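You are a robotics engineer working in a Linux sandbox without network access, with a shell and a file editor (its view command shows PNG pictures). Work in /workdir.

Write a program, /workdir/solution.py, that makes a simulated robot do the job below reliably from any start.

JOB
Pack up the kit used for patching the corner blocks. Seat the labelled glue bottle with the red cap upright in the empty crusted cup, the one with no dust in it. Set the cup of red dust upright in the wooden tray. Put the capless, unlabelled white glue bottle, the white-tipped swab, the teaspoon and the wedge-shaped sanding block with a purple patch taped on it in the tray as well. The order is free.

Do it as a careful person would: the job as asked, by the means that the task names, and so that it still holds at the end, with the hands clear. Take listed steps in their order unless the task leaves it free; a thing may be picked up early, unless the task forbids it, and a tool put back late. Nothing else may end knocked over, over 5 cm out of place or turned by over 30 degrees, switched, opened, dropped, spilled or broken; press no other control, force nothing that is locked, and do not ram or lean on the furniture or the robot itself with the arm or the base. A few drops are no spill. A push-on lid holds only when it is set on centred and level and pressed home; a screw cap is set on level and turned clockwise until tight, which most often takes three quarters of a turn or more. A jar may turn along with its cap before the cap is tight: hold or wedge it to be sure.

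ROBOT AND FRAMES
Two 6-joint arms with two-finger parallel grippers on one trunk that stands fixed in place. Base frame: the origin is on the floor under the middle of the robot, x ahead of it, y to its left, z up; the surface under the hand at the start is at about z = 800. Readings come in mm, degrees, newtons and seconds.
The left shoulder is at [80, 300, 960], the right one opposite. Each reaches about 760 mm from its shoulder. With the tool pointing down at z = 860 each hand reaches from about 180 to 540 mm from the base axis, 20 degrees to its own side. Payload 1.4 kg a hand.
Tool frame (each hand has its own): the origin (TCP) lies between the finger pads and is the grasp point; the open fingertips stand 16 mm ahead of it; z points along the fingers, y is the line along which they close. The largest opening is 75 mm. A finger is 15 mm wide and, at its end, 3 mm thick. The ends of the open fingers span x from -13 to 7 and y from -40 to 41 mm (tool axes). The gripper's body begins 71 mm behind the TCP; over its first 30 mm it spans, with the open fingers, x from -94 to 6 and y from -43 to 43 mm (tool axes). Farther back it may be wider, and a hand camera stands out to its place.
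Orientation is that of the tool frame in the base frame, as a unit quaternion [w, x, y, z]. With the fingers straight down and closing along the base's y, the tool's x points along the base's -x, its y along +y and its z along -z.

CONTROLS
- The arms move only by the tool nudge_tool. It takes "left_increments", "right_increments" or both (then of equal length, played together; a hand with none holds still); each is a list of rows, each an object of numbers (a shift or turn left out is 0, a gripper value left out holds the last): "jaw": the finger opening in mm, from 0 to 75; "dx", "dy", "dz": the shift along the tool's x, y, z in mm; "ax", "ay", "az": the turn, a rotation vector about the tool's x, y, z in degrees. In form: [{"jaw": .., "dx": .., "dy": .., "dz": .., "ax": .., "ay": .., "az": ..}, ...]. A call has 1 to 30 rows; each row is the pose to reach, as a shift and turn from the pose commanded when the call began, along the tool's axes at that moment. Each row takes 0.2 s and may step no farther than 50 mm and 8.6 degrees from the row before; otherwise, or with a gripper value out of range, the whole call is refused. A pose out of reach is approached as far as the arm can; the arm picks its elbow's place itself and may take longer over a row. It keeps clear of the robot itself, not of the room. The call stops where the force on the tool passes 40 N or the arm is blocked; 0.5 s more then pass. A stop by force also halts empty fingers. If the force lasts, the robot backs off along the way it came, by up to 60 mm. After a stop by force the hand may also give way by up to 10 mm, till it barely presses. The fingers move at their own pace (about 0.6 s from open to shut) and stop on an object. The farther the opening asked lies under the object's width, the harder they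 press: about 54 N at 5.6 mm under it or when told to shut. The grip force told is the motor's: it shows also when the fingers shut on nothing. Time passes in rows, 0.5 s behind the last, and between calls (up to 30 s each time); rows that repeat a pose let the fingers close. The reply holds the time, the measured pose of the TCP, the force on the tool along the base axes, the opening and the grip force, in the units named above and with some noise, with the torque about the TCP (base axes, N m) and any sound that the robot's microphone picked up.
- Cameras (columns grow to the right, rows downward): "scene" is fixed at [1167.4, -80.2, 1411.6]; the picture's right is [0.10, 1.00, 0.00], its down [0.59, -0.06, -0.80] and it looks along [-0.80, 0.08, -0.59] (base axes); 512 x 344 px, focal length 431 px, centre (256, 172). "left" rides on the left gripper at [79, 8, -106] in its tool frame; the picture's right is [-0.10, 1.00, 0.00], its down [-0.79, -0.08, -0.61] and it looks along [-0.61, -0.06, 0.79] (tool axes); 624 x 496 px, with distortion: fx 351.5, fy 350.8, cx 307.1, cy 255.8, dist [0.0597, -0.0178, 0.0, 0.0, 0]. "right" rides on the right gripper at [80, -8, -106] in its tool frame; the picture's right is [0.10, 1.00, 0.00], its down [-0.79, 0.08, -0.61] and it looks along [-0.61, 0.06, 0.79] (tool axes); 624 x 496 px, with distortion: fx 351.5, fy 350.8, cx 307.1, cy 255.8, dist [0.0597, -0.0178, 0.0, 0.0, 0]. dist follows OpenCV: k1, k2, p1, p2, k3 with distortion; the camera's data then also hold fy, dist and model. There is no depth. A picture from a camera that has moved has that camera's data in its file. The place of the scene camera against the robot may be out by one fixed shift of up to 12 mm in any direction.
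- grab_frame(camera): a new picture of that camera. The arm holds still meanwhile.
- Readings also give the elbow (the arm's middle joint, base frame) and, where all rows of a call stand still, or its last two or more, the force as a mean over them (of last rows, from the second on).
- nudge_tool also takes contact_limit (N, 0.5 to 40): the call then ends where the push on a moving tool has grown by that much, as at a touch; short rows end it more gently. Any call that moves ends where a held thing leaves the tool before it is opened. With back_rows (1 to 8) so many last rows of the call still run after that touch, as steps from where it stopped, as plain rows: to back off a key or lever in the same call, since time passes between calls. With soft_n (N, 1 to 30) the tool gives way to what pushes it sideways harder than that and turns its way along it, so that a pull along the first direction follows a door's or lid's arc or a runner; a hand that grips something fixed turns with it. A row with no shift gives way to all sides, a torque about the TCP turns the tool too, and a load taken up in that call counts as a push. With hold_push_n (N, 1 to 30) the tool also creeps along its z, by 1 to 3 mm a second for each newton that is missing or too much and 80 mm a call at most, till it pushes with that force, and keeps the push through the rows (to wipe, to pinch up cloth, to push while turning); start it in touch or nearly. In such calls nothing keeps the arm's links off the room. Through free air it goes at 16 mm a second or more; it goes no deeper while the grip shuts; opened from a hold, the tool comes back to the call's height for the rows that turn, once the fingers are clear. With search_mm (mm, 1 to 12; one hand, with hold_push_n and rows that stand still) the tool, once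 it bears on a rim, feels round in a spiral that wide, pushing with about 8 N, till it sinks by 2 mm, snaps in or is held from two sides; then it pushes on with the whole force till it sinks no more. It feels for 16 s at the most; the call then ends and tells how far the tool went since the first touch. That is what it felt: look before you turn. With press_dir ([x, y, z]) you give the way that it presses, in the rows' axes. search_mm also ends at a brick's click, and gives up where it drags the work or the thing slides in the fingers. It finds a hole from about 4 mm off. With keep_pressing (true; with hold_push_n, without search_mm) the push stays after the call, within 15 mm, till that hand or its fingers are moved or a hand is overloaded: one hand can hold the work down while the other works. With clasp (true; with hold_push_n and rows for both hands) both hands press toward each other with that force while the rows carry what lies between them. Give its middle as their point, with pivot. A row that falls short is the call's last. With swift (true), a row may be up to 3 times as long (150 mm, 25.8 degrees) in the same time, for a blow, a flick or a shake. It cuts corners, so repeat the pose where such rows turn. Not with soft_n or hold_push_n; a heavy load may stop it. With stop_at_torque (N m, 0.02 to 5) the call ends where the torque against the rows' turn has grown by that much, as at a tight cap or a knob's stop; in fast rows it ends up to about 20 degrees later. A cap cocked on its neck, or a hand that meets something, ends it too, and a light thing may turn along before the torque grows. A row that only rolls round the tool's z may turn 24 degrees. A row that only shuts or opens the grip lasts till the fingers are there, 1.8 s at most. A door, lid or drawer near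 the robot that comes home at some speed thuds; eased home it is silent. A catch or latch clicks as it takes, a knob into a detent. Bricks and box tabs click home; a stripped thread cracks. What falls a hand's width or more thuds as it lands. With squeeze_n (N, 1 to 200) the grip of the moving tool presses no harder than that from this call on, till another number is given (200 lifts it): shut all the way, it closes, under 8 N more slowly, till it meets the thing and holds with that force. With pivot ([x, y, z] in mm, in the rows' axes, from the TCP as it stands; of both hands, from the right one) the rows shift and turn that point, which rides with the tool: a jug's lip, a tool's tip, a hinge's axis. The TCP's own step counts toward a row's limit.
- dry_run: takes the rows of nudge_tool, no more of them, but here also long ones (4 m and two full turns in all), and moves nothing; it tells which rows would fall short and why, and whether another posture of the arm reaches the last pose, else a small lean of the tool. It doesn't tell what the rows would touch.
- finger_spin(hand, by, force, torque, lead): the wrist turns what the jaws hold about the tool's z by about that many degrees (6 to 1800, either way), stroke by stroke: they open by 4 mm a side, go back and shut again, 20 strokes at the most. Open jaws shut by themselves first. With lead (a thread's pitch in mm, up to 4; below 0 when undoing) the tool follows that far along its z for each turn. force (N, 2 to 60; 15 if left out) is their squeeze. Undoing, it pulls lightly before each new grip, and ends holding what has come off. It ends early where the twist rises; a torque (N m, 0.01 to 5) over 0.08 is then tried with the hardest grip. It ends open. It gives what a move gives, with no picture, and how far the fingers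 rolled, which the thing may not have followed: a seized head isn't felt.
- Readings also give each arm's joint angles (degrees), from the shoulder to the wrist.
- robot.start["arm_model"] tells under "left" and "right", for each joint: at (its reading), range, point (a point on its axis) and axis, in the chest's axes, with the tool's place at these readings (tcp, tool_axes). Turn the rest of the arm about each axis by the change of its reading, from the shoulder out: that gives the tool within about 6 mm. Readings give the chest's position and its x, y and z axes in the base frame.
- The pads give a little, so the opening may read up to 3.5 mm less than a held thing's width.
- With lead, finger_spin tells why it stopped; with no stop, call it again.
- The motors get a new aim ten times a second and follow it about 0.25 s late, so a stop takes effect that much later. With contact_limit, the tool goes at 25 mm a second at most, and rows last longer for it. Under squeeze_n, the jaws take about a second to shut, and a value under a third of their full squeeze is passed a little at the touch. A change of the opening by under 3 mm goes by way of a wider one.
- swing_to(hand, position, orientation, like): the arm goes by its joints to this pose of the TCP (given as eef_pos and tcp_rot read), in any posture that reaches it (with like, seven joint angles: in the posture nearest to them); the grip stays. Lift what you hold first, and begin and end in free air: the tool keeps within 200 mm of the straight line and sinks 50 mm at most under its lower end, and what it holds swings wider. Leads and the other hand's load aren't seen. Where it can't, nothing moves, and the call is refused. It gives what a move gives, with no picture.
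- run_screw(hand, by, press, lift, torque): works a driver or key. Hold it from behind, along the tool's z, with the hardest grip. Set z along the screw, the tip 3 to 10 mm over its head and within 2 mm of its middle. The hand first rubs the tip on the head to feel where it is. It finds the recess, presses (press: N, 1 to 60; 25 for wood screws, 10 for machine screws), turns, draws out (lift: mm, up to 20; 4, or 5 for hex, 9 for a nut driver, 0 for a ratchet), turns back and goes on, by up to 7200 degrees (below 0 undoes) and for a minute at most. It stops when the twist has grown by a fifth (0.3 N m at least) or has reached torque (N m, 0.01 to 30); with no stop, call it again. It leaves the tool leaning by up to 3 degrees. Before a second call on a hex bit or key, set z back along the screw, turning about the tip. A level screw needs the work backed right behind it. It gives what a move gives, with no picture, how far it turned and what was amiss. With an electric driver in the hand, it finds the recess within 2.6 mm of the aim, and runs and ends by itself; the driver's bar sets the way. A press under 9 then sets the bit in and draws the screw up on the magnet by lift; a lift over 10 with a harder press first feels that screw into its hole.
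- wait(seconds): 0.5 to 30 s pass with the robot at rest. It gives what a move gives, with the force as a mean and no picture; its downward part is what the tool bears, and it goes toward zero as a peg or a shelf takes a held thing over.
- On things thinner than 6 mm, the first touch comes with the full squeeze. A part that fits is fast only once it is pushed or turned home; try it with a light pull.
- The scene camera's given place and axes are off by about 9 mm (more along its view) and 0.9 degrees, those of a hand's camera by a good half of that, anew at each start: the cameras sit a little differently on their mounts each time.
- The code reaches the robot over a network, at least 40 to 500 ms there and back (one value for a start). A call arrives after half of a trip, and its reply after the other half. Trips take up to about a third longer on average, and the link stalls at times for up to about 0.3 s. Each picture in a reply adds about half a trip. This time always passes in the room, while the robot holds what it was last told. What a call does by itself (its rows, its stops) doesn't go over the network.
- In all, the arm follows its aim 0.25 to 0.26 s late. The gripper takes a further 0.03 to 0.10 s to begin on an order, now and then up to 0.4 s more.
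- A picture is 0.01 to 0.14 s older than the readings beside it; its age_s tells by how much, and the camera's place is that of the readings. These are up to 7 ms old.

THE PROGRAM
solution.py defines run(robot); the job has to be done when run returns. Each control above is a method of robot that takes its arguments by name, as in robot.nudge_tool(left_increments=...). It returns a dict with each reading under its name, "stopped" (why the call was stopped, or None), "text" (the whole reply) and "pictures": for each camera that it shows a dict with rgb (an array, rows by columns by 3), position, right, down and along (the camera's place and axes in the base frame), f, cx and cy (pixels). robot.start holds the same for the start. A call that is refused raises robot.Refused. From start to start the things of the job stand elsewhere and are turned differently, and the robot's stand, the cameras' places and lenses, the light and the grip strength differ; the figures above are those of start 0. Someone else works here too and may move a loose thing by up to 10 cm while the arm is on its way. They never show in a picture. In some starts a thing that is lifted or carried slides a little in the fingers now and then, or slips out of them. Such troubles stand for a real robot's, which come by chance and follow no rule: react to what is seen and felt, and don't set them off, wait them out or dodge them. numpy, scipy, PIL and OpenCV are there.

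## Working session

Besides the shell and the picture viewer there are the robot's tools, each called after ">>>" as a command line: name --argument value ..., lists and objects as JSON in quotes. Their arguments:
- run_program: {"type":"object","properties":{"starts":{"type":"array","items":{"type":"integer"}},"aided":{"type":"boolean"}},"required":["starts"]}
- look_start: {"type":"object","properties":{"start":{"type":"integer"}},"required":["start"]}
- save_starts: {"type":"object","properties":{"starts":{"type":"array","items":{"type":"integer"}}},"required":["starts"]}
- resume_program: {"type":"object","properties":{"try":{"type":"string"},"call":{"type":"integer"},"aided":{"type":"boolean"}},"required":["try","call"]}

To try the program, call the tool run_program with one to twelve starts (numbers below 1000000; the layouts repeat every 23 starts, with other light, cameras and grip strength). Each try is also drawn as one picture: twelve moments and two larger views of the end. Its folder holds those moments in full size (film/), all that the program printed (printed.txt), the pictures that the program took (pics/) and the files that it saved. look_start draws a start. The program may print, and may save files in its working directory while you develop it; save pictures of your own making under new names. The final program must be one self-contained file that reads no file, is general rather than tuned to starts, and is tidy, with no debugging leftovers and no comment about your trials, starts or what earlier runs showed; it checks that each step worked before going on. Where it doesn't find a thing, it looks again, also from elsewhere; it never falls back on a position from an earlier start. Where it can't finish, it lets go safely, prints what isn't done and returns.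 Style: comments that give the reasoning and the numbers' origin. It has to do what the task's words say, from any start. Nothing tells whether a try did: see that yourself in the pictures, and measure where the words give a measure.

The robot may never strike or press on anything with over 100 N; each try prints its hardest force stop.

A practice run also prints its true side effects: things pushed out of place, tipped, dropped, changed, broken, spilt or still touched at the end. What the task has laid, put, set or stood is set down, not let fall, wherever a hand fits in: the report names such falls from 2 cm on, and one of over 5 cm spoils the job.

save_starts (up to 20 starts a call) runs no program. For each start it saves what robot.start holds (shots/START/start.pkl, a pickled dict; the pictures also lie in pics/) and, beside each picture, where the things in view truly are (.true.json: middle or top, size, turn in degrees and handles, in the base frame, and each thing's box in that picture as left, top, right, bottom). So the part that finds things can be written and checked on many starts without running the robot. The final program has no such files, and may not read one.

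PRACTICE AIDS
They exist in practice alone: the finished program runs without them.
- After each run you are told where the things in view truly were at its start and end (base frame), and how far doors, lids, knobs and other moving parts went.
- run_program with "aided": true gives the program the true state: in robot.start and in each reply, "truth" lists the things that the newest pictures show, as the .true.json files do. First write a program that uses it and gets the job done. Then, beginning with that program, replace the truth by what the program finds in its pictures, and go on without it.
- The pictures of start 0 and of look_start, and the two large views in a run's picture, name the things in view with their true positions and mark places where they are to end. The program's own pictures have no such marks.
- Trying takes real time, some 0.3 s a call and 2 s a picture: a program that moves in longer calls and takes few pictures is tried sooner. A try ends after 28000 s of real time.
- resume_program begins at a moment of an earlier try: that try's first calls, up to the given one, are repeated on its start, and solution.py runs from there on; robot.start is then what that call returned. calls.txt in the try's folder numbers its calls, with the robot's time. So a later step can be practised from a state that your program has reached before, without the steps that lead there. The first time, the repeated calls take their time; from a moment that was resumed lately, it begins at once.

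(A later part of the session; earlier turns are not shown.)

View /workdir/runs/032_start103/film.png

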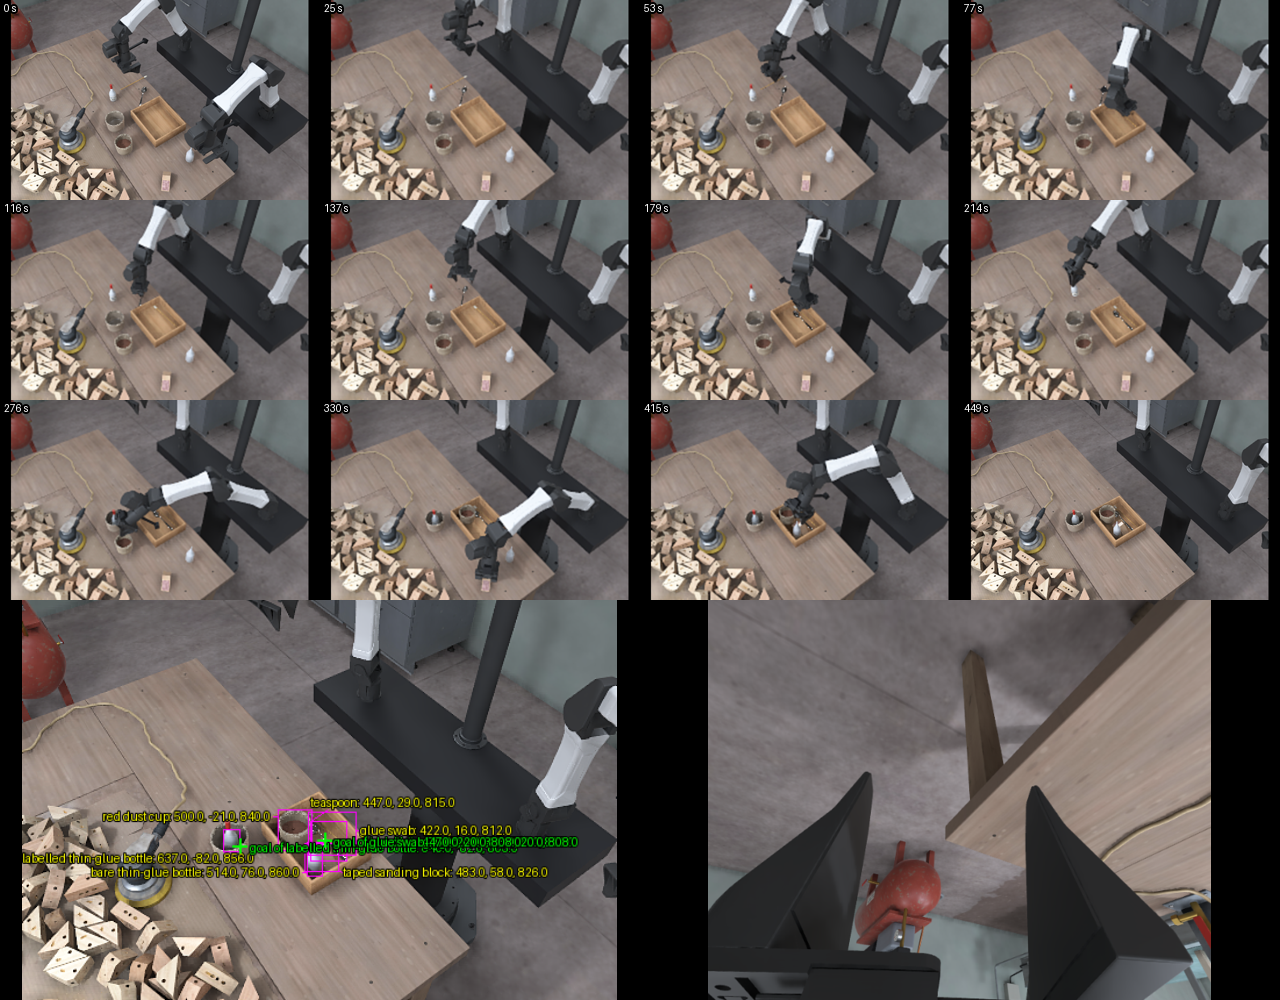

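```bash
cd /workdir && cat > dev/ends.py <<'EOF'
import sys,glob,json,cv2,numpy as np
# montage of the last right-hand inspection picture and a crop of the last scene picture of each try
tiles=[]
for d in sorted(sum([glob.glob(f'runs/{p}_*') for p in sys.argv[1:]],[]),key=lambda d:int(d.split('start')[1])):
    r=cv2.imread(sorted(glob.glob(d+'/pics/*_right.png'))[-1]); s=cv2.imread(sorted(glob.glob(d+'/pics/*_scene.png'))[-1])
    a=cv2.resize(r[0:400,60:560],(300,240),interpolation=cv2.INTER_AREA); b=cv2.resize(s[110:270,170:370],(300,240),interpolation=cv2.INTER_CUBIC)
    t=np.hstack([a,b]); cv2.putText(t,d.split('start')[1],(4,20),0,0.7,(0,255,255),2); tiles.append(t)
while len(tiles)%3: tiles.append(tiles[0]*0)
cv2.imwrite('view/ends.png',np.vstack([np.hstack(tiles[i:i+3]) for i in range(0,len(tiles),3)]))
EOF
python3 dev/ends.py 032 && python3 -c "
import cv2,numpy as np
d='runs/032_start103/pics/'
cv2.imwrite('view/s.png',np.hstack([cv2.resize(cv2.imread(d+n+'_right.png'),None,fx=.6,fy=.6,interpolation=cv2.INTER_AREA) for n in ('041','045','047','051')]))"
```

```text
(no output)
```

View /workdir/view/ends.png

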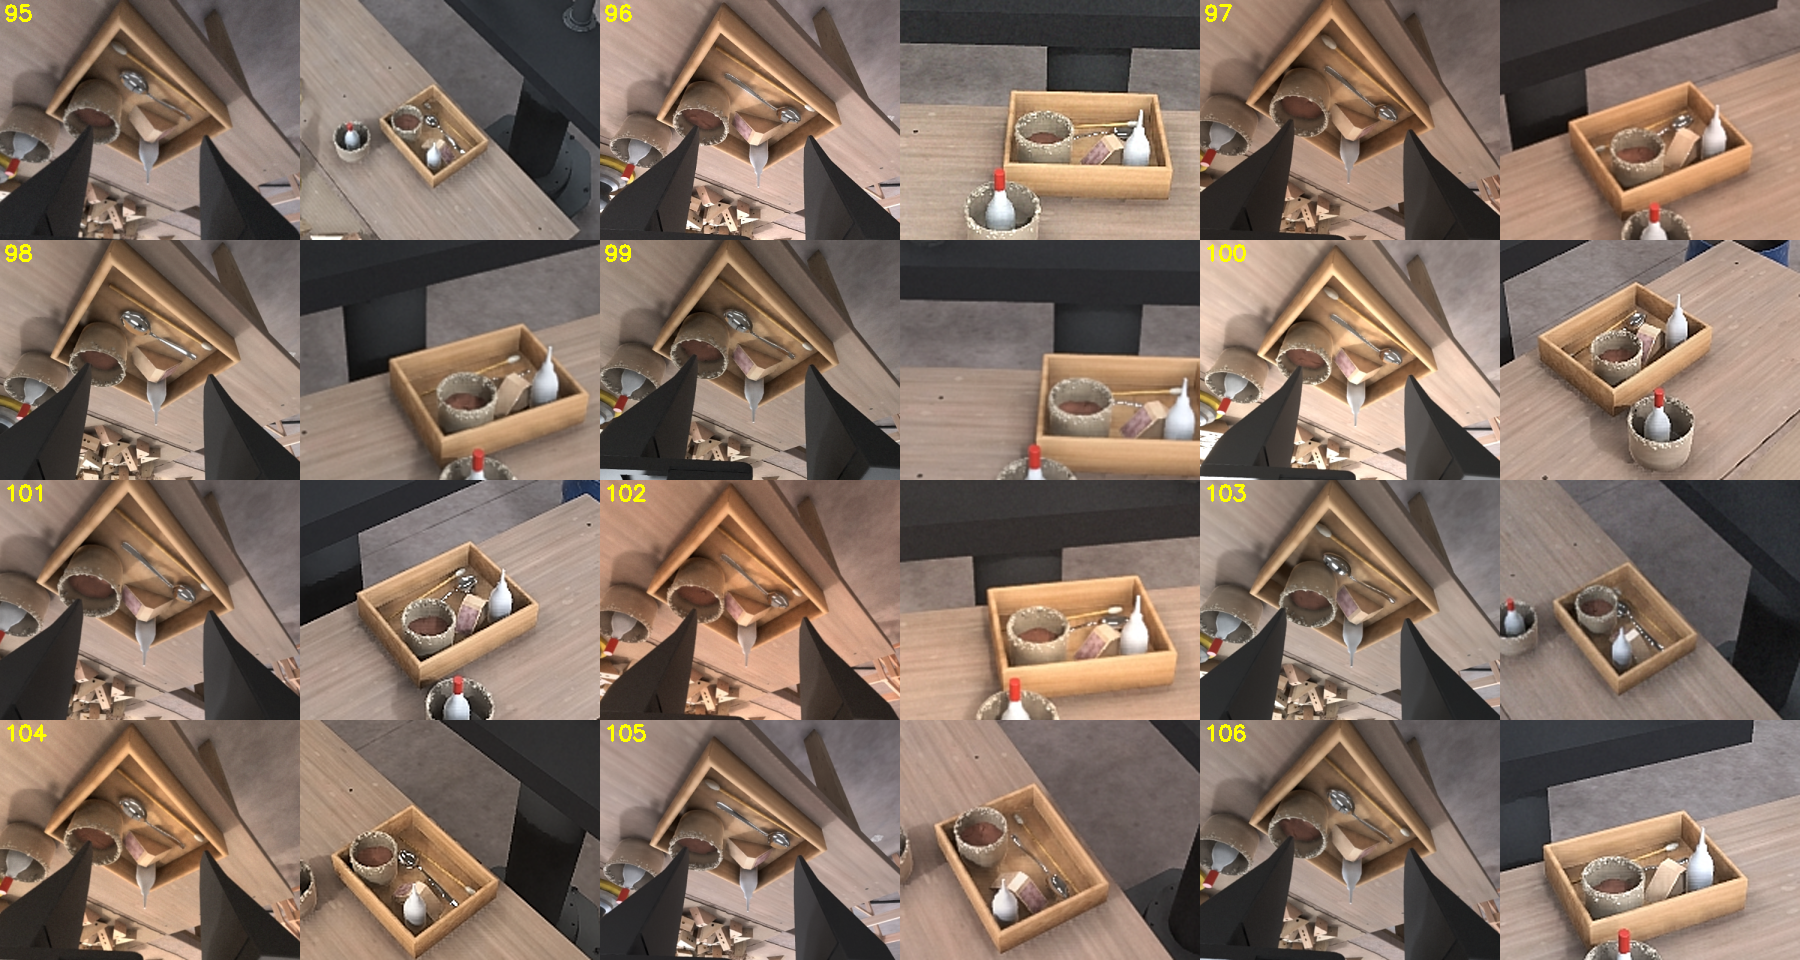

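View /workdir/view/s.png

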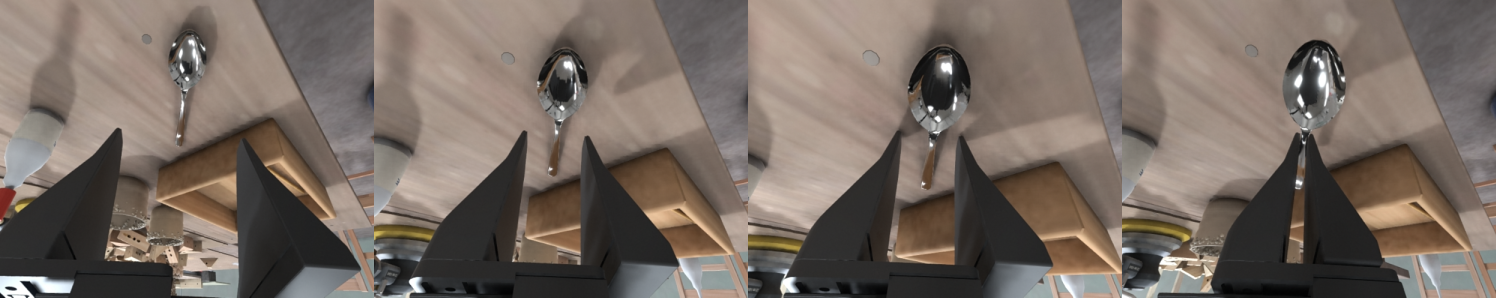

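>>> run_program --starts '[107,108,109,133,111,112,113,114,115,116,117,128]'

```text
start 107: the program ran to its end; ended at 465 s after 142 calls; force stops 0; side effects: none; picture: runs/033_start107/film.png
truly, at the start (base frame, mm): labelled thin-glue bottle middle [589.0, -171.0, 852.0], turned 26.0 degrees; bottle cup top [690.0, -132.0, 803.0], turned -90.0 degrees; taped sanding block middle [520.0, 259.0, 818.0], turned -53.0 degrees; wooden tray top [520.0, -30.0, 808.0], turned -92.0 degrees; red dust cup middle [751.0, 85.0, 832.0], turned -71.0 degrees; bare thin-glue bottle middle [449.0, 107.0, 852.0], turned 98.0 degrees; teaspoon middle [557.0, -378.0, 807.0], turned 115.0 degrees; glue swab middle [472.0, -285.0, 803.0], turned 3.0 degrees; nozzle cap middle [589.0, -171.0, 895.0], turned 26.0 degrees; wooden tray middle [520.0, -30.0, 825.0], turned -90.0 degrees; bottle cup middle [690.0, -130.0, 831.0], turned -90.0 degrees
truly, at the end (base frame, mm): labelled thin-glue bottle middle [683.0, -132.0, 856.0], turned 26.0 degrees; bottle cup top [690.0, -132.0, 803.0], turned -90.0 degrees; taped sanding block middle [536.0, 17.0, 826.0], turned -84.0 degrees; wooden tray top [522.0, -29.0, 808.0], turned -92.0 degrees; red dust cup middle [552.0, -73.0, 840.0], turned -46.0 degrees; bare thin-glue bottle middle [582.0, 24.0, 860.0], turned 168.0 degrees; teaspoon middle [498.0, -19.0, 815.0], turned -88.0 degrees; glue swab middle [472.0, -34.0, 812.0], turned 95.0 degrees
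truly, parts that move: sander pad turns from 0 (shut) to 360 (open) degrees: 0 at the start, 0 to 0 on the way, 0 at the end; sander lever turns from 0 (shut) to 9 (open) degrees: -0 at the start, -0 to -0 on the way, -0 at the end

start 108: the program ran to its end; ended at 513 s after 166 calls; force stops 0; side effects: none; picture: runs/033_start108/film.png
truly, at the start (base frame, mm): labelled thin-glue bottle middle [547.0, -355.0, 852.0], turned -27.0 degrees; taped sanding block middle [612.0, 227.0, 818.0], turned 142.0 degrees; wooden tray top [470.0, -30.0, 808.0], turned -92.0 degrees; red dust cup middle [654.0, 5.0, 832.0], turned 47.0 degrees; bare thin-glue bottle middle [479.0, 213.0, 852.0], turned 26.0 degrees; teaspoon middle [427.0, -173.0, 807.0], turned -177.0 degrees; glue swab middle [466.0, -220.0, 804.0], turned 0.0 degrees; nozzle cap middle [547.0, -355.0, 895.0], turned -27.0 degrees; wooden tray middle [470.0, -30.0, 825.0], turned -90.0 degrees; corner block middle [788.0, 206.0, 819.0], turned -142.0 degrees; corner block middle [812.0, 239.0, 819.0], turned 171.0 degrees; corner block middle [785.0, 87.0, 822.0], turned 75.0 degrees
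truly, at the end (base frame, mm): labelled thin-glue bottle middle [636.0, -131.0, 856.0], turned 0.0 degrees; bottle cup top [640.0, -132.0, 803.0], turned -90.0 degrees; taped sanding block middle [480.0, 7.0, 826.0], turned 109.0 degrees; wooden tray top [470.0, -30.0, 808.0], turned -92.0 degrees; red dust cup middle [503.0, -82.0, 840.0], turned 88.0 degrees; bare thin-glue bottle middle [519.0, 23.0, 860.0], turned 36.0 degrees; teaspoon middle [439.0, -21.0, 815.0], turned -88.0 degrees; glue swab middle [411.0, -33.0, 812.0], turned 97.0 degrees
truly, parts that move: sander lever turns from 0 (shut) to 9 (open) degrees: -0 at the start, -0 to -0 on the way, -0 at the end; sander pad turns from 0 (shut) to 360 (open) degrees: 0 at the start, 0 to 0 on the way, 0 at the end
Setback: the labelled bottle slid down in the fingers.

start 109: the program ran to its end; ended at 387 s after 142 calls; force stops 0; side effects: none; picture: runs/033_start109/film.png
truly, at the start (base frame, mm): labelled thin-glue bottle middle [507.0, -348.0, 852.0], turned 25.0 degrees; bottle cup top [590.0, -132.0, 803.0], turned -90.0 degrees; taped sanding block middle [545.0, 275.0, 818.0], turned 120.0 degrees; wooden tray top [420.0, -30.0, 808.0], turned -92.0 degrees; red dust cup middle [584.0, 98.0, 832.0], turned 128.0 degrees; bare thin-glue bottle middle [401.0, 143.0, 852.0], turned 173.0 degrees; teaspoon middle [454.0, -286.0, 807.0], turned 177.0 degrees; glue swab middle [381.0, -192.0, 804.0], turned 16.0 degrees; nozzle cap middle [507.0, -348.0, 895.0], turned 25.0 degrees; wooden tray middle [420.0, -30.0, 825.0], turned -90.0 degrees; corner block middle [738.0, 206.0, 819.0], turned -142.0 degrees; corner block middle [762.0, 239.0, 819.0],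 turned 171.0 degrees; sander hose middle [698.0, -631.0, 821.0]; corner block middle [735.0, 87.0, 822.0], turned 75.0 degrees; corner block middle [767.0, 127.0, 826.0], turned 127.0 degrees; corner block middle [798.0, 205.0, 822.0], turned -102.0 degrees
truly, at the end (base frame, mm): labelled thin-glue bottle middle [587.0, -131.0, 856.0], turned 30.0 degrees; bottle cup top [590.0, -132.0, 803.0], turned -90.0 degrees; taped sanding block middle [428.0, 8.0, 826.0], turned 84.0 degrees; wooden tray top [420.0, -30.0, 808.0], turned -92.0 degrees; red dust cup middle [452.0, -81.0, 840.0], turned 151.0 degrees; bare thin-glue bottle middle [469.0, 24.0, 860.0], turned -160.0 degrees; teaspoon middle [390.0, -21.0, 815.0], turned -85.0 degrees; glue swab middle [365.0, -33.0, 812.0], turned 96.0 degrees
truly, parts that move: sander lever turns from 0 (shut) to 9 (open) degrees: -0 at the start, -0 to -0 on the way, -0 at the end; sander pad turns from 0 (shut) to 360 (open) degrees: 0 at the start, 0 to 0 on the way, 0 at the end

start 133: the program ran to its end; ended at 425 s after 151 calls; force stops 0; side effects: none; picture: runs/033_start133/film.png
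truly, at the start (base frame, mm): labelled thin-glue bottle middle [605.0, -203.0, 852.0], turned 132.0 degrees; taped sanding block middle [663.0, 156.0, 818.0], turned -44.0 degrees; wooden tray top [520.0, -30.0, 808.0], turned -92.0 degrees; red dust cup middle [715.0, -16.0, 832.0], turned 132.0 degrees; bare thin-glue bottle middle [443.0, 193.0, 852.0], turned -163.0 degrees; teaspoon middle [452.0, -405.0, 807.0], turned 145.0 degrees; glue swab middle [483.0, -199.0, 804.0], turned 166.0 degrees; nozzle cap middle [605.0, -203.0, 895.0], turned 132.0 degrees; wooden tray middle [520.0, -30.0, 825.0], turned -90.0 degrees; bottle cup middle [690.0, -130.0, 831.0], turned -90.0 degrees
truly, at the end (base frame, mm): labelled thin-glue bottle middle [686.0, -131.0, 856.0], turned 135.0 degrees; bottle cup top [690.0, -132.0, 803.0], turned -90.0 degrees; taped sanding block middle [539.0, 8.0, 826.0], turned -74.0 degrees; wooden tray top [520.0, -30.0, 808.0], turned -92.0 degrees; red dust cup middle [552.0, -82.0, 840.0], turned 153.0 degrees; bare thin-glue bottle middle [569.0, 30.0, 860.0], turned -127.0 degrees; teaspoon middle [497.0, -16.0, 815.0], turned -87.0 degrees; glue swab middle [470.0, -32.0, 812.0], turned -84.0 degrees
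truly, parts that move: sander lever turns from 0 (shut) to 9 (open) degrees: -0 at the start, -0 to -0 on the way, -0 at the end; sander pad turns from 0 (shut) to 360 (open) degrees: 0 at the start, 0 to 0 on the way, 0 at the end
Setback: the sanding block is not where it was seen.

start 111: the program ran to its end; ended at 546 s after 169 calls; force stops 0; side effects: none; picture: runs/033_start111/film.png
truly, at the start (base frame, mm): labelled thin-glue bottle middle [687.0, -226.0, 852.0], turned 173.0 degrees; bottle cup top [690.0, -132.0, 803.0], turned -90.0 degrees; taped sanding block middle [530.0, 236.0, 818.0], turned 179.0 degrees; wooden tray top [520.0, -30.0, 808.0], turned -92.0 degrees; red dust cup middle [672.0, 158.0, 832.0], turned 118.0 degrees; bare thin-glue bottle middle [503.0, 112.0, 852.0], turned 102.0 degrees; teaspoon middle [527.0, -388.0, 807.0], turned 36.0 degrees; glue swab middle [478.0, -196.0, 804.0], turned -14.0 degrees; nozzle cap middle [687.0, -226.0, 895.0], turned 173.0 degrees; wooden tray middle [520.0, -30.0, 825.0], turned -90.0 degrees; bottle cup middle [690.0, -130.0, 831.0], turned -90.0 degrees
truly, at the end (base frame, mm): labelled thin-glue bottle middle [688.0, -130.0, 856.0], turned 180.0 degrees; bottle cup top [690.0, -132.0, 803.0], turned -90.0 degrees; taped sanding block middle [536.0, 8.0, 826.0], turned 91.0 degrees; wooden tray top [520.0, -30.0, 808.0], turned -92.0 degrees; red dust cup middle [553.0, -84.0, 840.0], turned 76.0 degrees; bare thin-glue bottle middle [570.0, 29.0, 860.0], turned 172.0 degrees; teaspoon middle [499.0, -16.0, 815.0], turned 96.0 degrees; glue swab middle [472.0, -28.0, 812.0], turned 97.0 degrees
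truly, parts that move: sander lever turns from 0 (shut) to 9 (open) degrees: -0 at the start, -0 to -0 on the way, -0 at the end; sander pad turns from 0 (shut) to 360 (open) degrees: 0 at the start, 0 to 0 on the way, 0 at the end
Setback: the sanding block slid down in the fingers.

start 112: the program ran to its end; ended at 418 s after 143 calls; force stops 0; side effects: none; picture: runs/033_start112/film.png
truly, at the start (base frame, mm): labelled thin-glue bottle middle [487.0, -173.0, 852.0], turned 130.0 degrees; bottle cup top [640.0, -32.0, 803.0], turned -90.0 degrees; taped sanding block middle [486.0, 325.0, 818.0], turned -91.0 degrees; wooden tray top [470.0, 70.0, 808.0], turned -92.0 degrees; red dust cup middle [665.0, 189.0, 832.0], turned -136.0 degrees; bare thin-glue bottle middle [378.0, 221.0, 852.0], turned -34.0 degrees; teaspoon middle [484.0, -249.0, 807.0], turned -174.0 degrees; glue swab middle [483.0, -104.0, 804.0], turned -167.0 degrees; nozzle cap middle [487.0, -173.0, 895.0], turned 130.0 degrees; wooden tray middle [470.0, 70.0, 825.0], turned -90.0 degrees; bottle cup middle [640.0, -30.0, 831.0], turned -90.0 degrees; sander hose middle [748.0, -531.0, 821.0]
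truly, at the end (base frame, mm): labelled thin-glue bottle middle [637.0, -32.0, 856.0], turned 139.0 degrees; bottle cup top [640.0, -32.0, 803.0], turned -90.0 degrees; taped sanding block middle [488.0, 108.0, 826.0], turned -73.0 degrees; wooden tray top [470.0, 70.0, 808.0], turned -92.0 degrees; red dust cup middle [506.0, 18.0, 840.0], turned -179.0 degrees; bare thin-glue bottle middle [523.0, 132.0, 860.0], turned 19.0 degrees; teaspoon middle [449.0, 83.0, 815.0], turned -87.0 degrees; glue swab middle [422.0, 68.0, 812.0], turned -84.0 degrees
truly, parts that move: sander lever turns from 0 (shut) to 9 (open) degrees: -0 at the start, -0 to -0 on the way, -0 at the end; sander pad turns from 0 (shut) to 360 (open) degrees: 0 at the start, 0 to 0 on the way, 0 at the end

start 113: the program ran to its end; ended at 434 s after 141 calls; force stops 0; side effects: none; picture: runs/033_start113/film.png
truly, at the start (base frame, mm): labelled thin-glue bottle middle [514.0, -280.0, 852.0], turned -176.0 degrees; taped sanding block middle [498.0, 322.0, 818.0], turned -75.0 degrees; wooden tray top [420.0, 20.0, 808.0], turned -92.0 degrees; red dust cup middle [558.0, 183.0, 832.0], turned 166.0 degrees; bare thin-glue bottle middle [412.0, 229.0, 852.0], turned 171.0 degrees; teaspoon middle [412.0, -277.0, 807.0], turned -36.0 degrees; glue swab middle [422.0, -151.0, 804.0], turned 23.0 degrees; wooden tray middle [420.0, 20.0, 825.0], turned -90.0 degrees; nozzle cap middle [514.0, -280.0, 895.0], turned -176.0 degrees; corner block middle [738.0, 256.0, 819.0], turned -142.0 degrees; corner block middle [762.0, 289.0, 819.0], turned 171.0 degrees; sander hose middle [698.0, -581.0, 821.0]; corner block middle [735.0, 137.0, 822.0], turned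 75.0 degrees; corner block middle [767.0, 177.0, 826.0], turned 127.0 degrees; corner block middle [798.0, 255.0, 822.0], turned -102.0 degrees; bottle cup middle [590.0, -80.0, 831.0], turned -90.0 degrees
truly, at the end (base frame, mm): labelled thin-glue bottle middle [586.0, -82.0, 856.0], turned -166.0 degrees; bottle cup top [590.0, -82.0, 803.0], turned -90.0 degrees; taped sanding block middle [439.0, 45.0, 826.0], turned -77.0 degrees; wooden tray top [420.0, 20.0, 808.0], turned -92.0 degrees; red dust cup middle [457.0, -36.0, 840.0], turned -161.0 degrees; bare thin-glue bottle middle [468.0, 79.0, 860.0], turned -155.0 degrees; teaspoon middle [397.0, 32.0, 815.0], turned 95.0 degrees; glue swab middle [370.0, 16.0, 812.0], turned 95.0 degrees
truly, parts that move: sander lever turns from 0 (shut) to 9 (open) degrees: -0 at the start, -0 to -0 on the way, -0 at the end; sander pad turns from 0 (shut) to 360 (open) degrees: 0 at the start, 0 to 0 on the way, 0 at the end

start 114: the program ran to its end; ended at 405 s after 141 calls; force stops 0; side effects: none; picture: runs/033_start114/film.png
truly, at the start (base frame, mm): labelled thin-glue bottle middle [512.0, -149.0, 852.0], turned -130.0 degrees; bottle cup top [640.0, -82.0, 803.0], turned -90.0 degrees; taped sanding block middle [633.0, 232.0, 818.0], turned -166.0 degrees; wooden tray top [470.0, 20.0, 808.0], turned -92.0 degrees; red dust cup middle [638.0, 52.0, 832.0], turned -71.0 degrees; bare thin-glue bottle middle [476.0, 257.0, 852.0], turned 40.0 degrees; teaspoon middle [480.0, -330.0, 807.0], turned 124.0 degrees; glue swab middle [484.0, -218.0, 804.0], turned 19.0 degrees; nozzle cap middle [512.0, -149.0, 895.0], turned -130.0 degrees; wooden tray middle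 [470.0, 20.0, 825.0], turned -90.0 degrees; bottle cup middle [640.0, -80.0, 831.0], turned -90.0 degrees; corner block middle [788.0, 256.0, 819.0], turned -142.0 degrees; corner block middle [812.0, 289.0, 819.0], turned 171.0 degrees; corner block middle [785.0, 137.0, 822.0], turned 75.0 degrees; corner block middle [817.0, 177.0, 826.0], turned 127.0 degrees
truly, at the end (base frame, mm): labelled thin-glue bottle middle [636.0, -82.0, 856.0], turned -125.0 degrees; bottle cup top [640.0, -82.0, 803.0], turned -90.0 degrees; taped sanding block middle [490.0, 60.0, 826.0], turned 113.0 degrees; wooden tray top [470.0, 20.0, 808.0], turned -92.0 degrees; red dust cup middle [505.0, -32.0, 840.0], turned -63.0 degrees; bare thin-glue bottle middle [518.0, 79.0, 860.0], turned 45.0 degrees; teaspoon middle [449.0, 33.0, 815.0], turned -86.0 degrees; glue swab middle [421.0, 20.0, 812.0], turned 96.0 degrees
truly, parts that move: sander lever turns from 0 (shut) to 9 (open) degrees: -0 at the start, -0 to -0 on the way, -0 at the end; sander pad turns from 0 (shut) to 360 (open) degrees: 0 at the start, 0 to 0 on the way, 0 at the end

start 115: the program ran to its end; ended at 466 s after 140 calls; force stops 0; side effects: none; picture: runs/033_start115/film.png
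truly, at the start (base frame, mm): labelled thin-glue bottle middle [603.0, -251.0, 852.0], turned 167.0 degrees; bottle cup top [690.0, -82.0, 803.0], turned -90.0 degrees; taped sanding block middle [599.0, 236.0, 818.0], turned 110.0 degrees; wooden tray top [520.0, 20.0, 808.0], turned -92.0 degrees; red dust cup middle [752.0, 88.0, 832.0], turned -97.0 degrees; bare thin-glue bottle middle [502.0, 193.0, 852.0], turned -34.0 degrees; teaspoon middle [471.0, -130.0, 807.0], turned 7.0 degrees; glue swab middle [484.0, -178.0, 804.0], turned -1.0 degrees; nozzle cap middle [603.0, -251.0, 895.0], turned 167.0 degrees; wooden tray middle [520.0, 20.0, 825.0], turned -90.0 degrees; bottle cup middle [690.0, -80.0, 831.0], turned -90.0 degrees; corner block middle [838.0, 256.0, 819.0], turned -142.0 degrees
truly, at the end (base frame, mm): labelled thin-glue bottle middle [683.0, -83.0, 856.0], turned 178.0 degrees; bottle cup top [690.0, -82.0, 803.0], turned -90.0 degrees; taped sanding block middle [546.0, 61.0, 826.0], turned 128.0 degrees; wooden tray top [520.0, 20.0, 808.0], turned -92.0 degrees; red dust cup middle [551.0, -25.0, 840.0], turned -78.0 degrees; bare thin-glue bottle middle [569.0, 86.0, 860.0], turned 33.0 degrees; teaspoon middle [496.0, 28.0, 815.0], turned 97.0 degrees; glue swab middle [474.0, 18.0, 812.0], turned 96.0 degrees
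truly, parts that move: sander lever turns from 0 (shut) to 9 (open) degrees: -0 at the start, -0 to -0 on the way, -0 at the end; sander pad turns from 0 (shut) to 360 (open) degrees: 0 at the start, 0 to 0 on the way, 0 at the end

start 116: the program ran to its end; ended at 460 s after 157 calls; force stops 0; side effects: none; picture: runs/033_start116/film.png
truly, at the start (base frame, mm): labelled thin-glue bottle middle [533.0, -230.0, 852.0], turned 160.0 degrees; bottle cup top [640.0, -132.0, 803.0], turned -90.0 degrees; taped sanding block middle [631.0, 136.0, 818.0], turned -57.0 degrees; wooden tray top [470.0, -30.0, 808.0], turned -92.0 degrees; red dust cup middle [657.0, -6.0, 832.0], turned 15.0 degrees; bare thin-glue bottle middle [384.0, 174.0, 852.0], turned -40.0 degrees; teaspoon middle [557.0, -358.0, 807.0], turned -93.0 degrees; glue swab middle [416.0, -194.0, 803.0], turned 156.0 degrees; nozzle cap middle [533.0, -230.0, 895.0], turned 160.0 degrees; wooden tray middle [470.0, -30.0, 825.0], turned -90.0 degrees; bottle cup middle [640.0, -130.0, 831.0], turned -90.0 degrees; corner block middle [788.0, 206.0, 819.0], turned -142.0 degrees; corner block middle [812.0, 239.0, 819.0], turned 171.0 degrees; sander lever middle [827.0, -176.0, 909.0], turned to -0.0 degrees (shut 0.0, open 9.0); corner block middle [785.0, 87.0, 822.0], turned 75.0 degrees
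truly, at the end (base frame, mm): labelled thin-glue bottle middle [639.0, -130.0, 856.0], turned 163.0 degrees; bottle cup top [640.0, -132.0, 803.0], turned -90.0 degrees; taped sanding block middle [482.0, -6.0, 826.0], turned -80.0 degrees; wooden tray top [470.0, -30.0, 808.0], turned -92.0 degrees; red dust cup middle [501.0, -86.0, 840.0], turned 21.0 degrees; bare thin-glue bottle middle [510.0, 24.0, 860.0], turned -3.0 degrees; teaspoon middle [449.0, -18.0, 815.0], turned 96.0 degrees; glue swab middle [424.0, -30.0, 812.0], turned -84.0 degrees
truly, parts that move: sander lever turns from 0 (shut) to 9 (open) degrees: -0 at the start, -0 to -0 on the way, -0 at the end; sander pad turns from 0 (shut) to 360 (open) degrees: 0 at the start, 0 to 0 on the way, 0 at the end
Setback: the right arm was stopped: stopped in row 11 (right hand): the held thing left the tool; the commanded pose is now the measured one.

start 117: the program ran to its end; ended at 396 s after 141 calls; force stops 0; side effects: none; picture: runs/033_start117/film.png
truly, at the start (base frame, mm): labelled thin-glue bottle middle [589.0, -285.0, 852.0], turned 139.0 degrees; taped sanding block middle [708.0, 164.0, 818.0], turned -165.0 degrees; wooden tray top [520.0, 20.0, 808.0], turned -92.0 degrees; red dust cup middle [697.0, 46.0, 832.0], turned -44.0 degrees; bare thin-glue bottle middle [585.0, 259.0, 852.0], turned -126.0 degrees; teaspoon middle [456.0, -331.0, 807.0], turned -180.0 degrees; glue swab middle [545.0, -191.0, 804.0], turned -21.0 degrees; nozzle cap middle [589.0, -285.0, 895.0], turned 139.0 degrees; wooden tray middle [520.0, 20.0, 825.0], turned -90.0 degrees; bottle cup middle [690.0, -80.0, 831.0], turned -90.0 degrees
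truly, at the end (base frame, mm): labelled thin-glue bottle middle [685.0, -83.0, 856.0], turned 154.0 degrees; bottle cup top [690.0, -82.0, 803.0], turned -90.0 degrees; taped sanding block middle [534.0, 58.0, 826.0], turned 97.0 degrees; wooden tray top [521.0, 21.0, 808.0], turned -92.0 degrees; red dust cup middle [556.0, -32.0, 840.0], turned -36.0 degrees; bare thin-glue bottle middle [567.0, 75.0, 860.0], turned -97.0 degrees; teaspoon middle [494.0, 29.0, 815.0], turned -86.0 degrees; glue swab middle [466.0, 18.0, 812.0], turned 98.0 degrees
truly, parts that move: sander lever turns from 0 (shut) to 9 (open) degrees: -0 at the start, -0 to -0 on the way, -0 at the end; sander pad turns from 0 (shut) to 360 (open) degrees: 0 at the start, 0 to 0 on the way, 0 at the end

start 128: the program ran to its end; ended at 440 s after 141 calls; force stops 0; side effects: none; picture: runs/033_start128/film.png
truly, at the start (base frame, mm): labelled thin-glue bottle middle [689.0, -155.0, 852.0], turned 163.0 degrees; bottle cup top [690.0, -82.0, 803.0], turned -90.0 degrees; taped sanding block middle [555.0, 195.0, 818.0], turned 50.0 degrees; wooden tray top [520.0, 20.0, 808.0], turned -92.0 degrees; red dust cup middle [680.0, 97.0, 832.0], turned 78.0 degrees; bare thin-glue bottle middle [530.0, 286.0, 852.0], turned -98.0 degrees; teaspoon middle [492.0, -340.0, 807.0], turned 38.0 degrees; glue swab middle [487.0, -191.0, 804.0], turned -177.0 degrees; wooden tray middle [520.0, 20.0, 825.0], turned -90.0 degrees; nozzle cap middle [689.0, -155.0, 895.0], turned 163.0 degrees; bottle cup middle [690.0, -80.0, 831.0], turned -90.0 degrees
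truly, at the end (base frame, mm): labelled thin-glue bottle middle [686.0, -83.0, 856.0], turned -164.0 degrees; bottle cup top [690.0, -82.0, 803.0], turned -90.0 degrees; taped sanding block middle [542.0, 56.0, 826.0], turned -70.0 degrees; wooden tray top [520.0, 20.0, 808.0], turned -92.0 degrees; red dust cup middle [553.0, -30.0, 840.0], turned 92.0 degrees; bare thin-glue bottle middle [566.0, 82.0, 860.0], turned -43.0 degrees; teaspoon middle [497.0, 33.0, 815.0], turned 97.0 degrees; glue swab middle [473.0, 19.0, 812.0], turned -84.0 degrees
truly, parts that move: sander lever turns from 0 (shut) to 9 (open) degrees: -0 at the start, -0 to -0 on the way, -0 at the end; sander pad turns from 0 (shut) to 360 (open) degrees: 0 at the start, 0 to 0 on the way, 0 at the end
```

```bash
cd /workdir && md5sum solution.py /tmp/final_032.py runs/033_start116/solution.py runs/032_start95/solution.py && python3 dev/ends.py 033 && python3 -c "
import cv2,numpy as np,glob
f=sorted(glob.glob('runs/033_start116/pics/*_right.png'))[5:23]
t=[cv2.putText(cv2.resize(cv2.imread(p),None,fx=.4,fy=.4,interpolation=cv2.INTER_AREA),p[-13:-10],(4,18),0,.6,(0,255,255),2) for p in f]
cv2.imwrite('view/s.png',np.vstack([np.hstack(t[i:i+6]) for i in (0,6,12)]))"
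```

```text
1459e318e55263717d60234dd89a8785  solution.py
1459e318e55263717d60234dd89a8785  /tmp/final_032.py
1459e318e55263717d60234dd89a8785  runs/033_start116/solution.py
1459e318e55263717d60234dd89a8785  runs/032_start95/solution.py
```

View /workdir/view/ends.png

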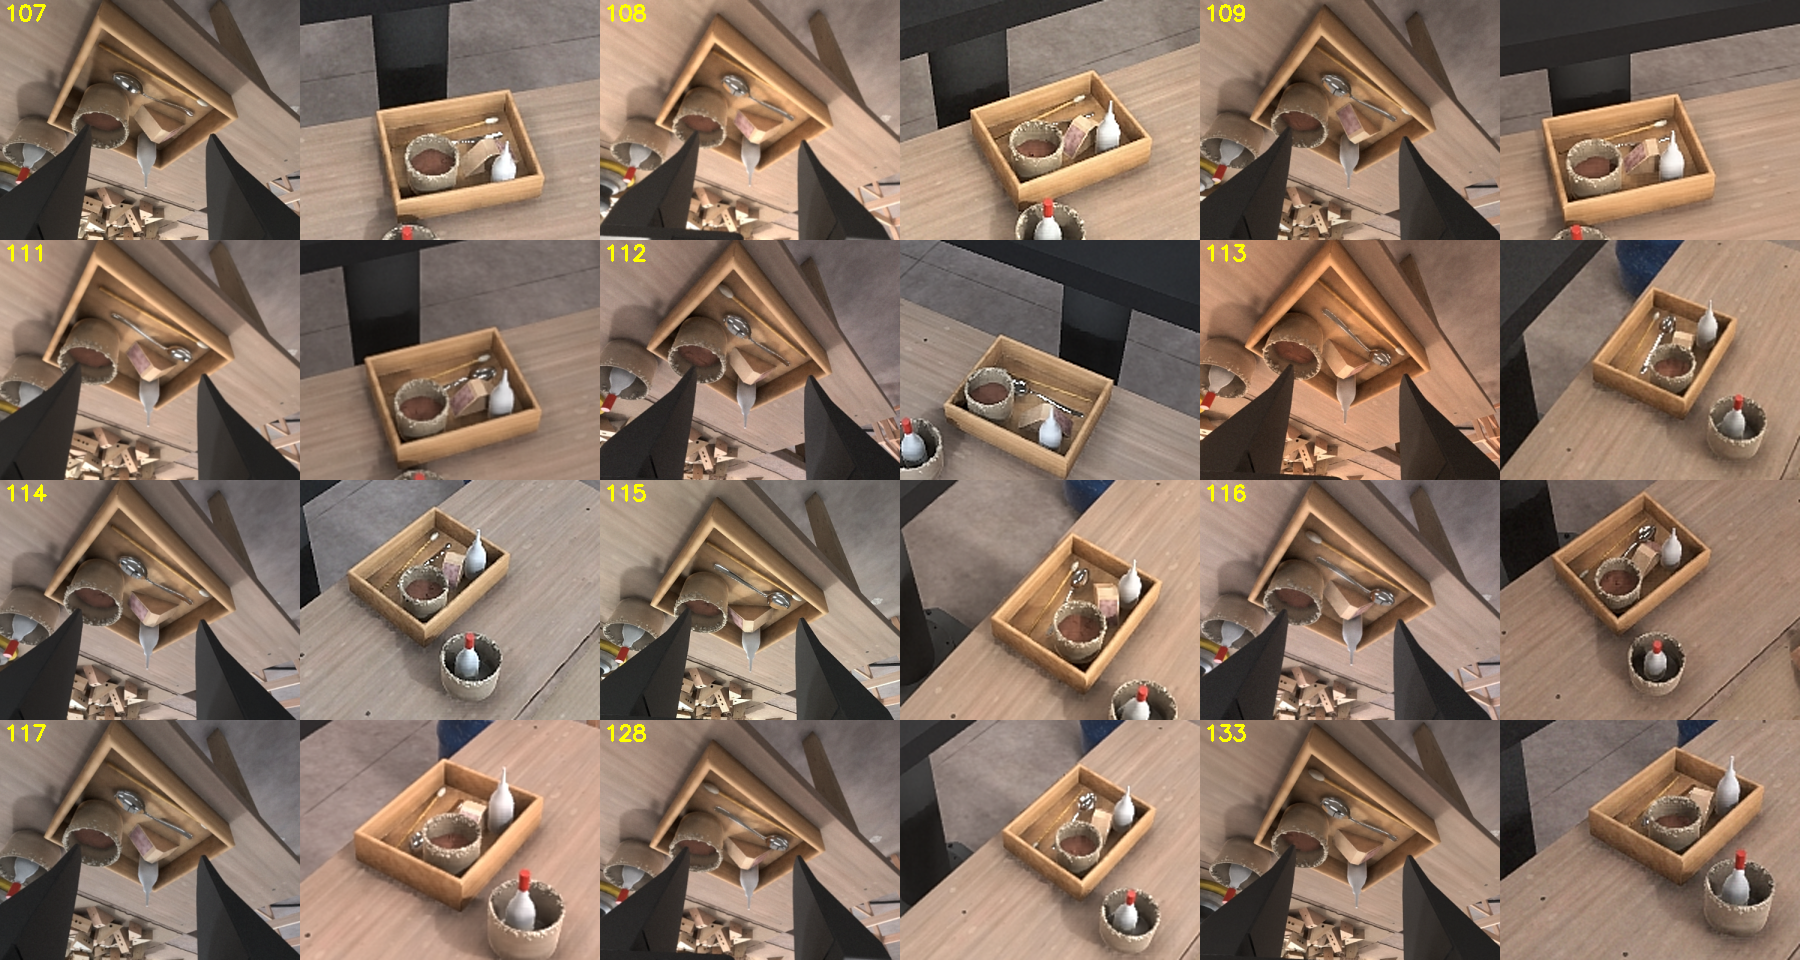

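View /workdir/view/s.png

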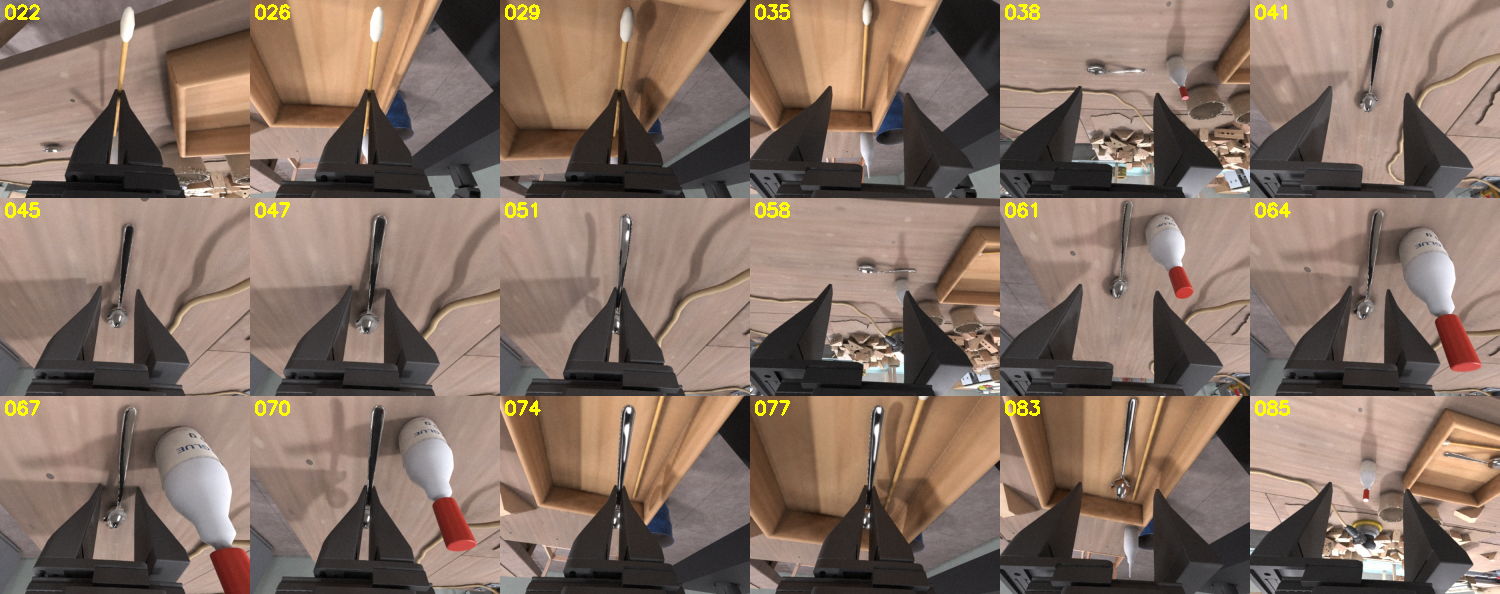

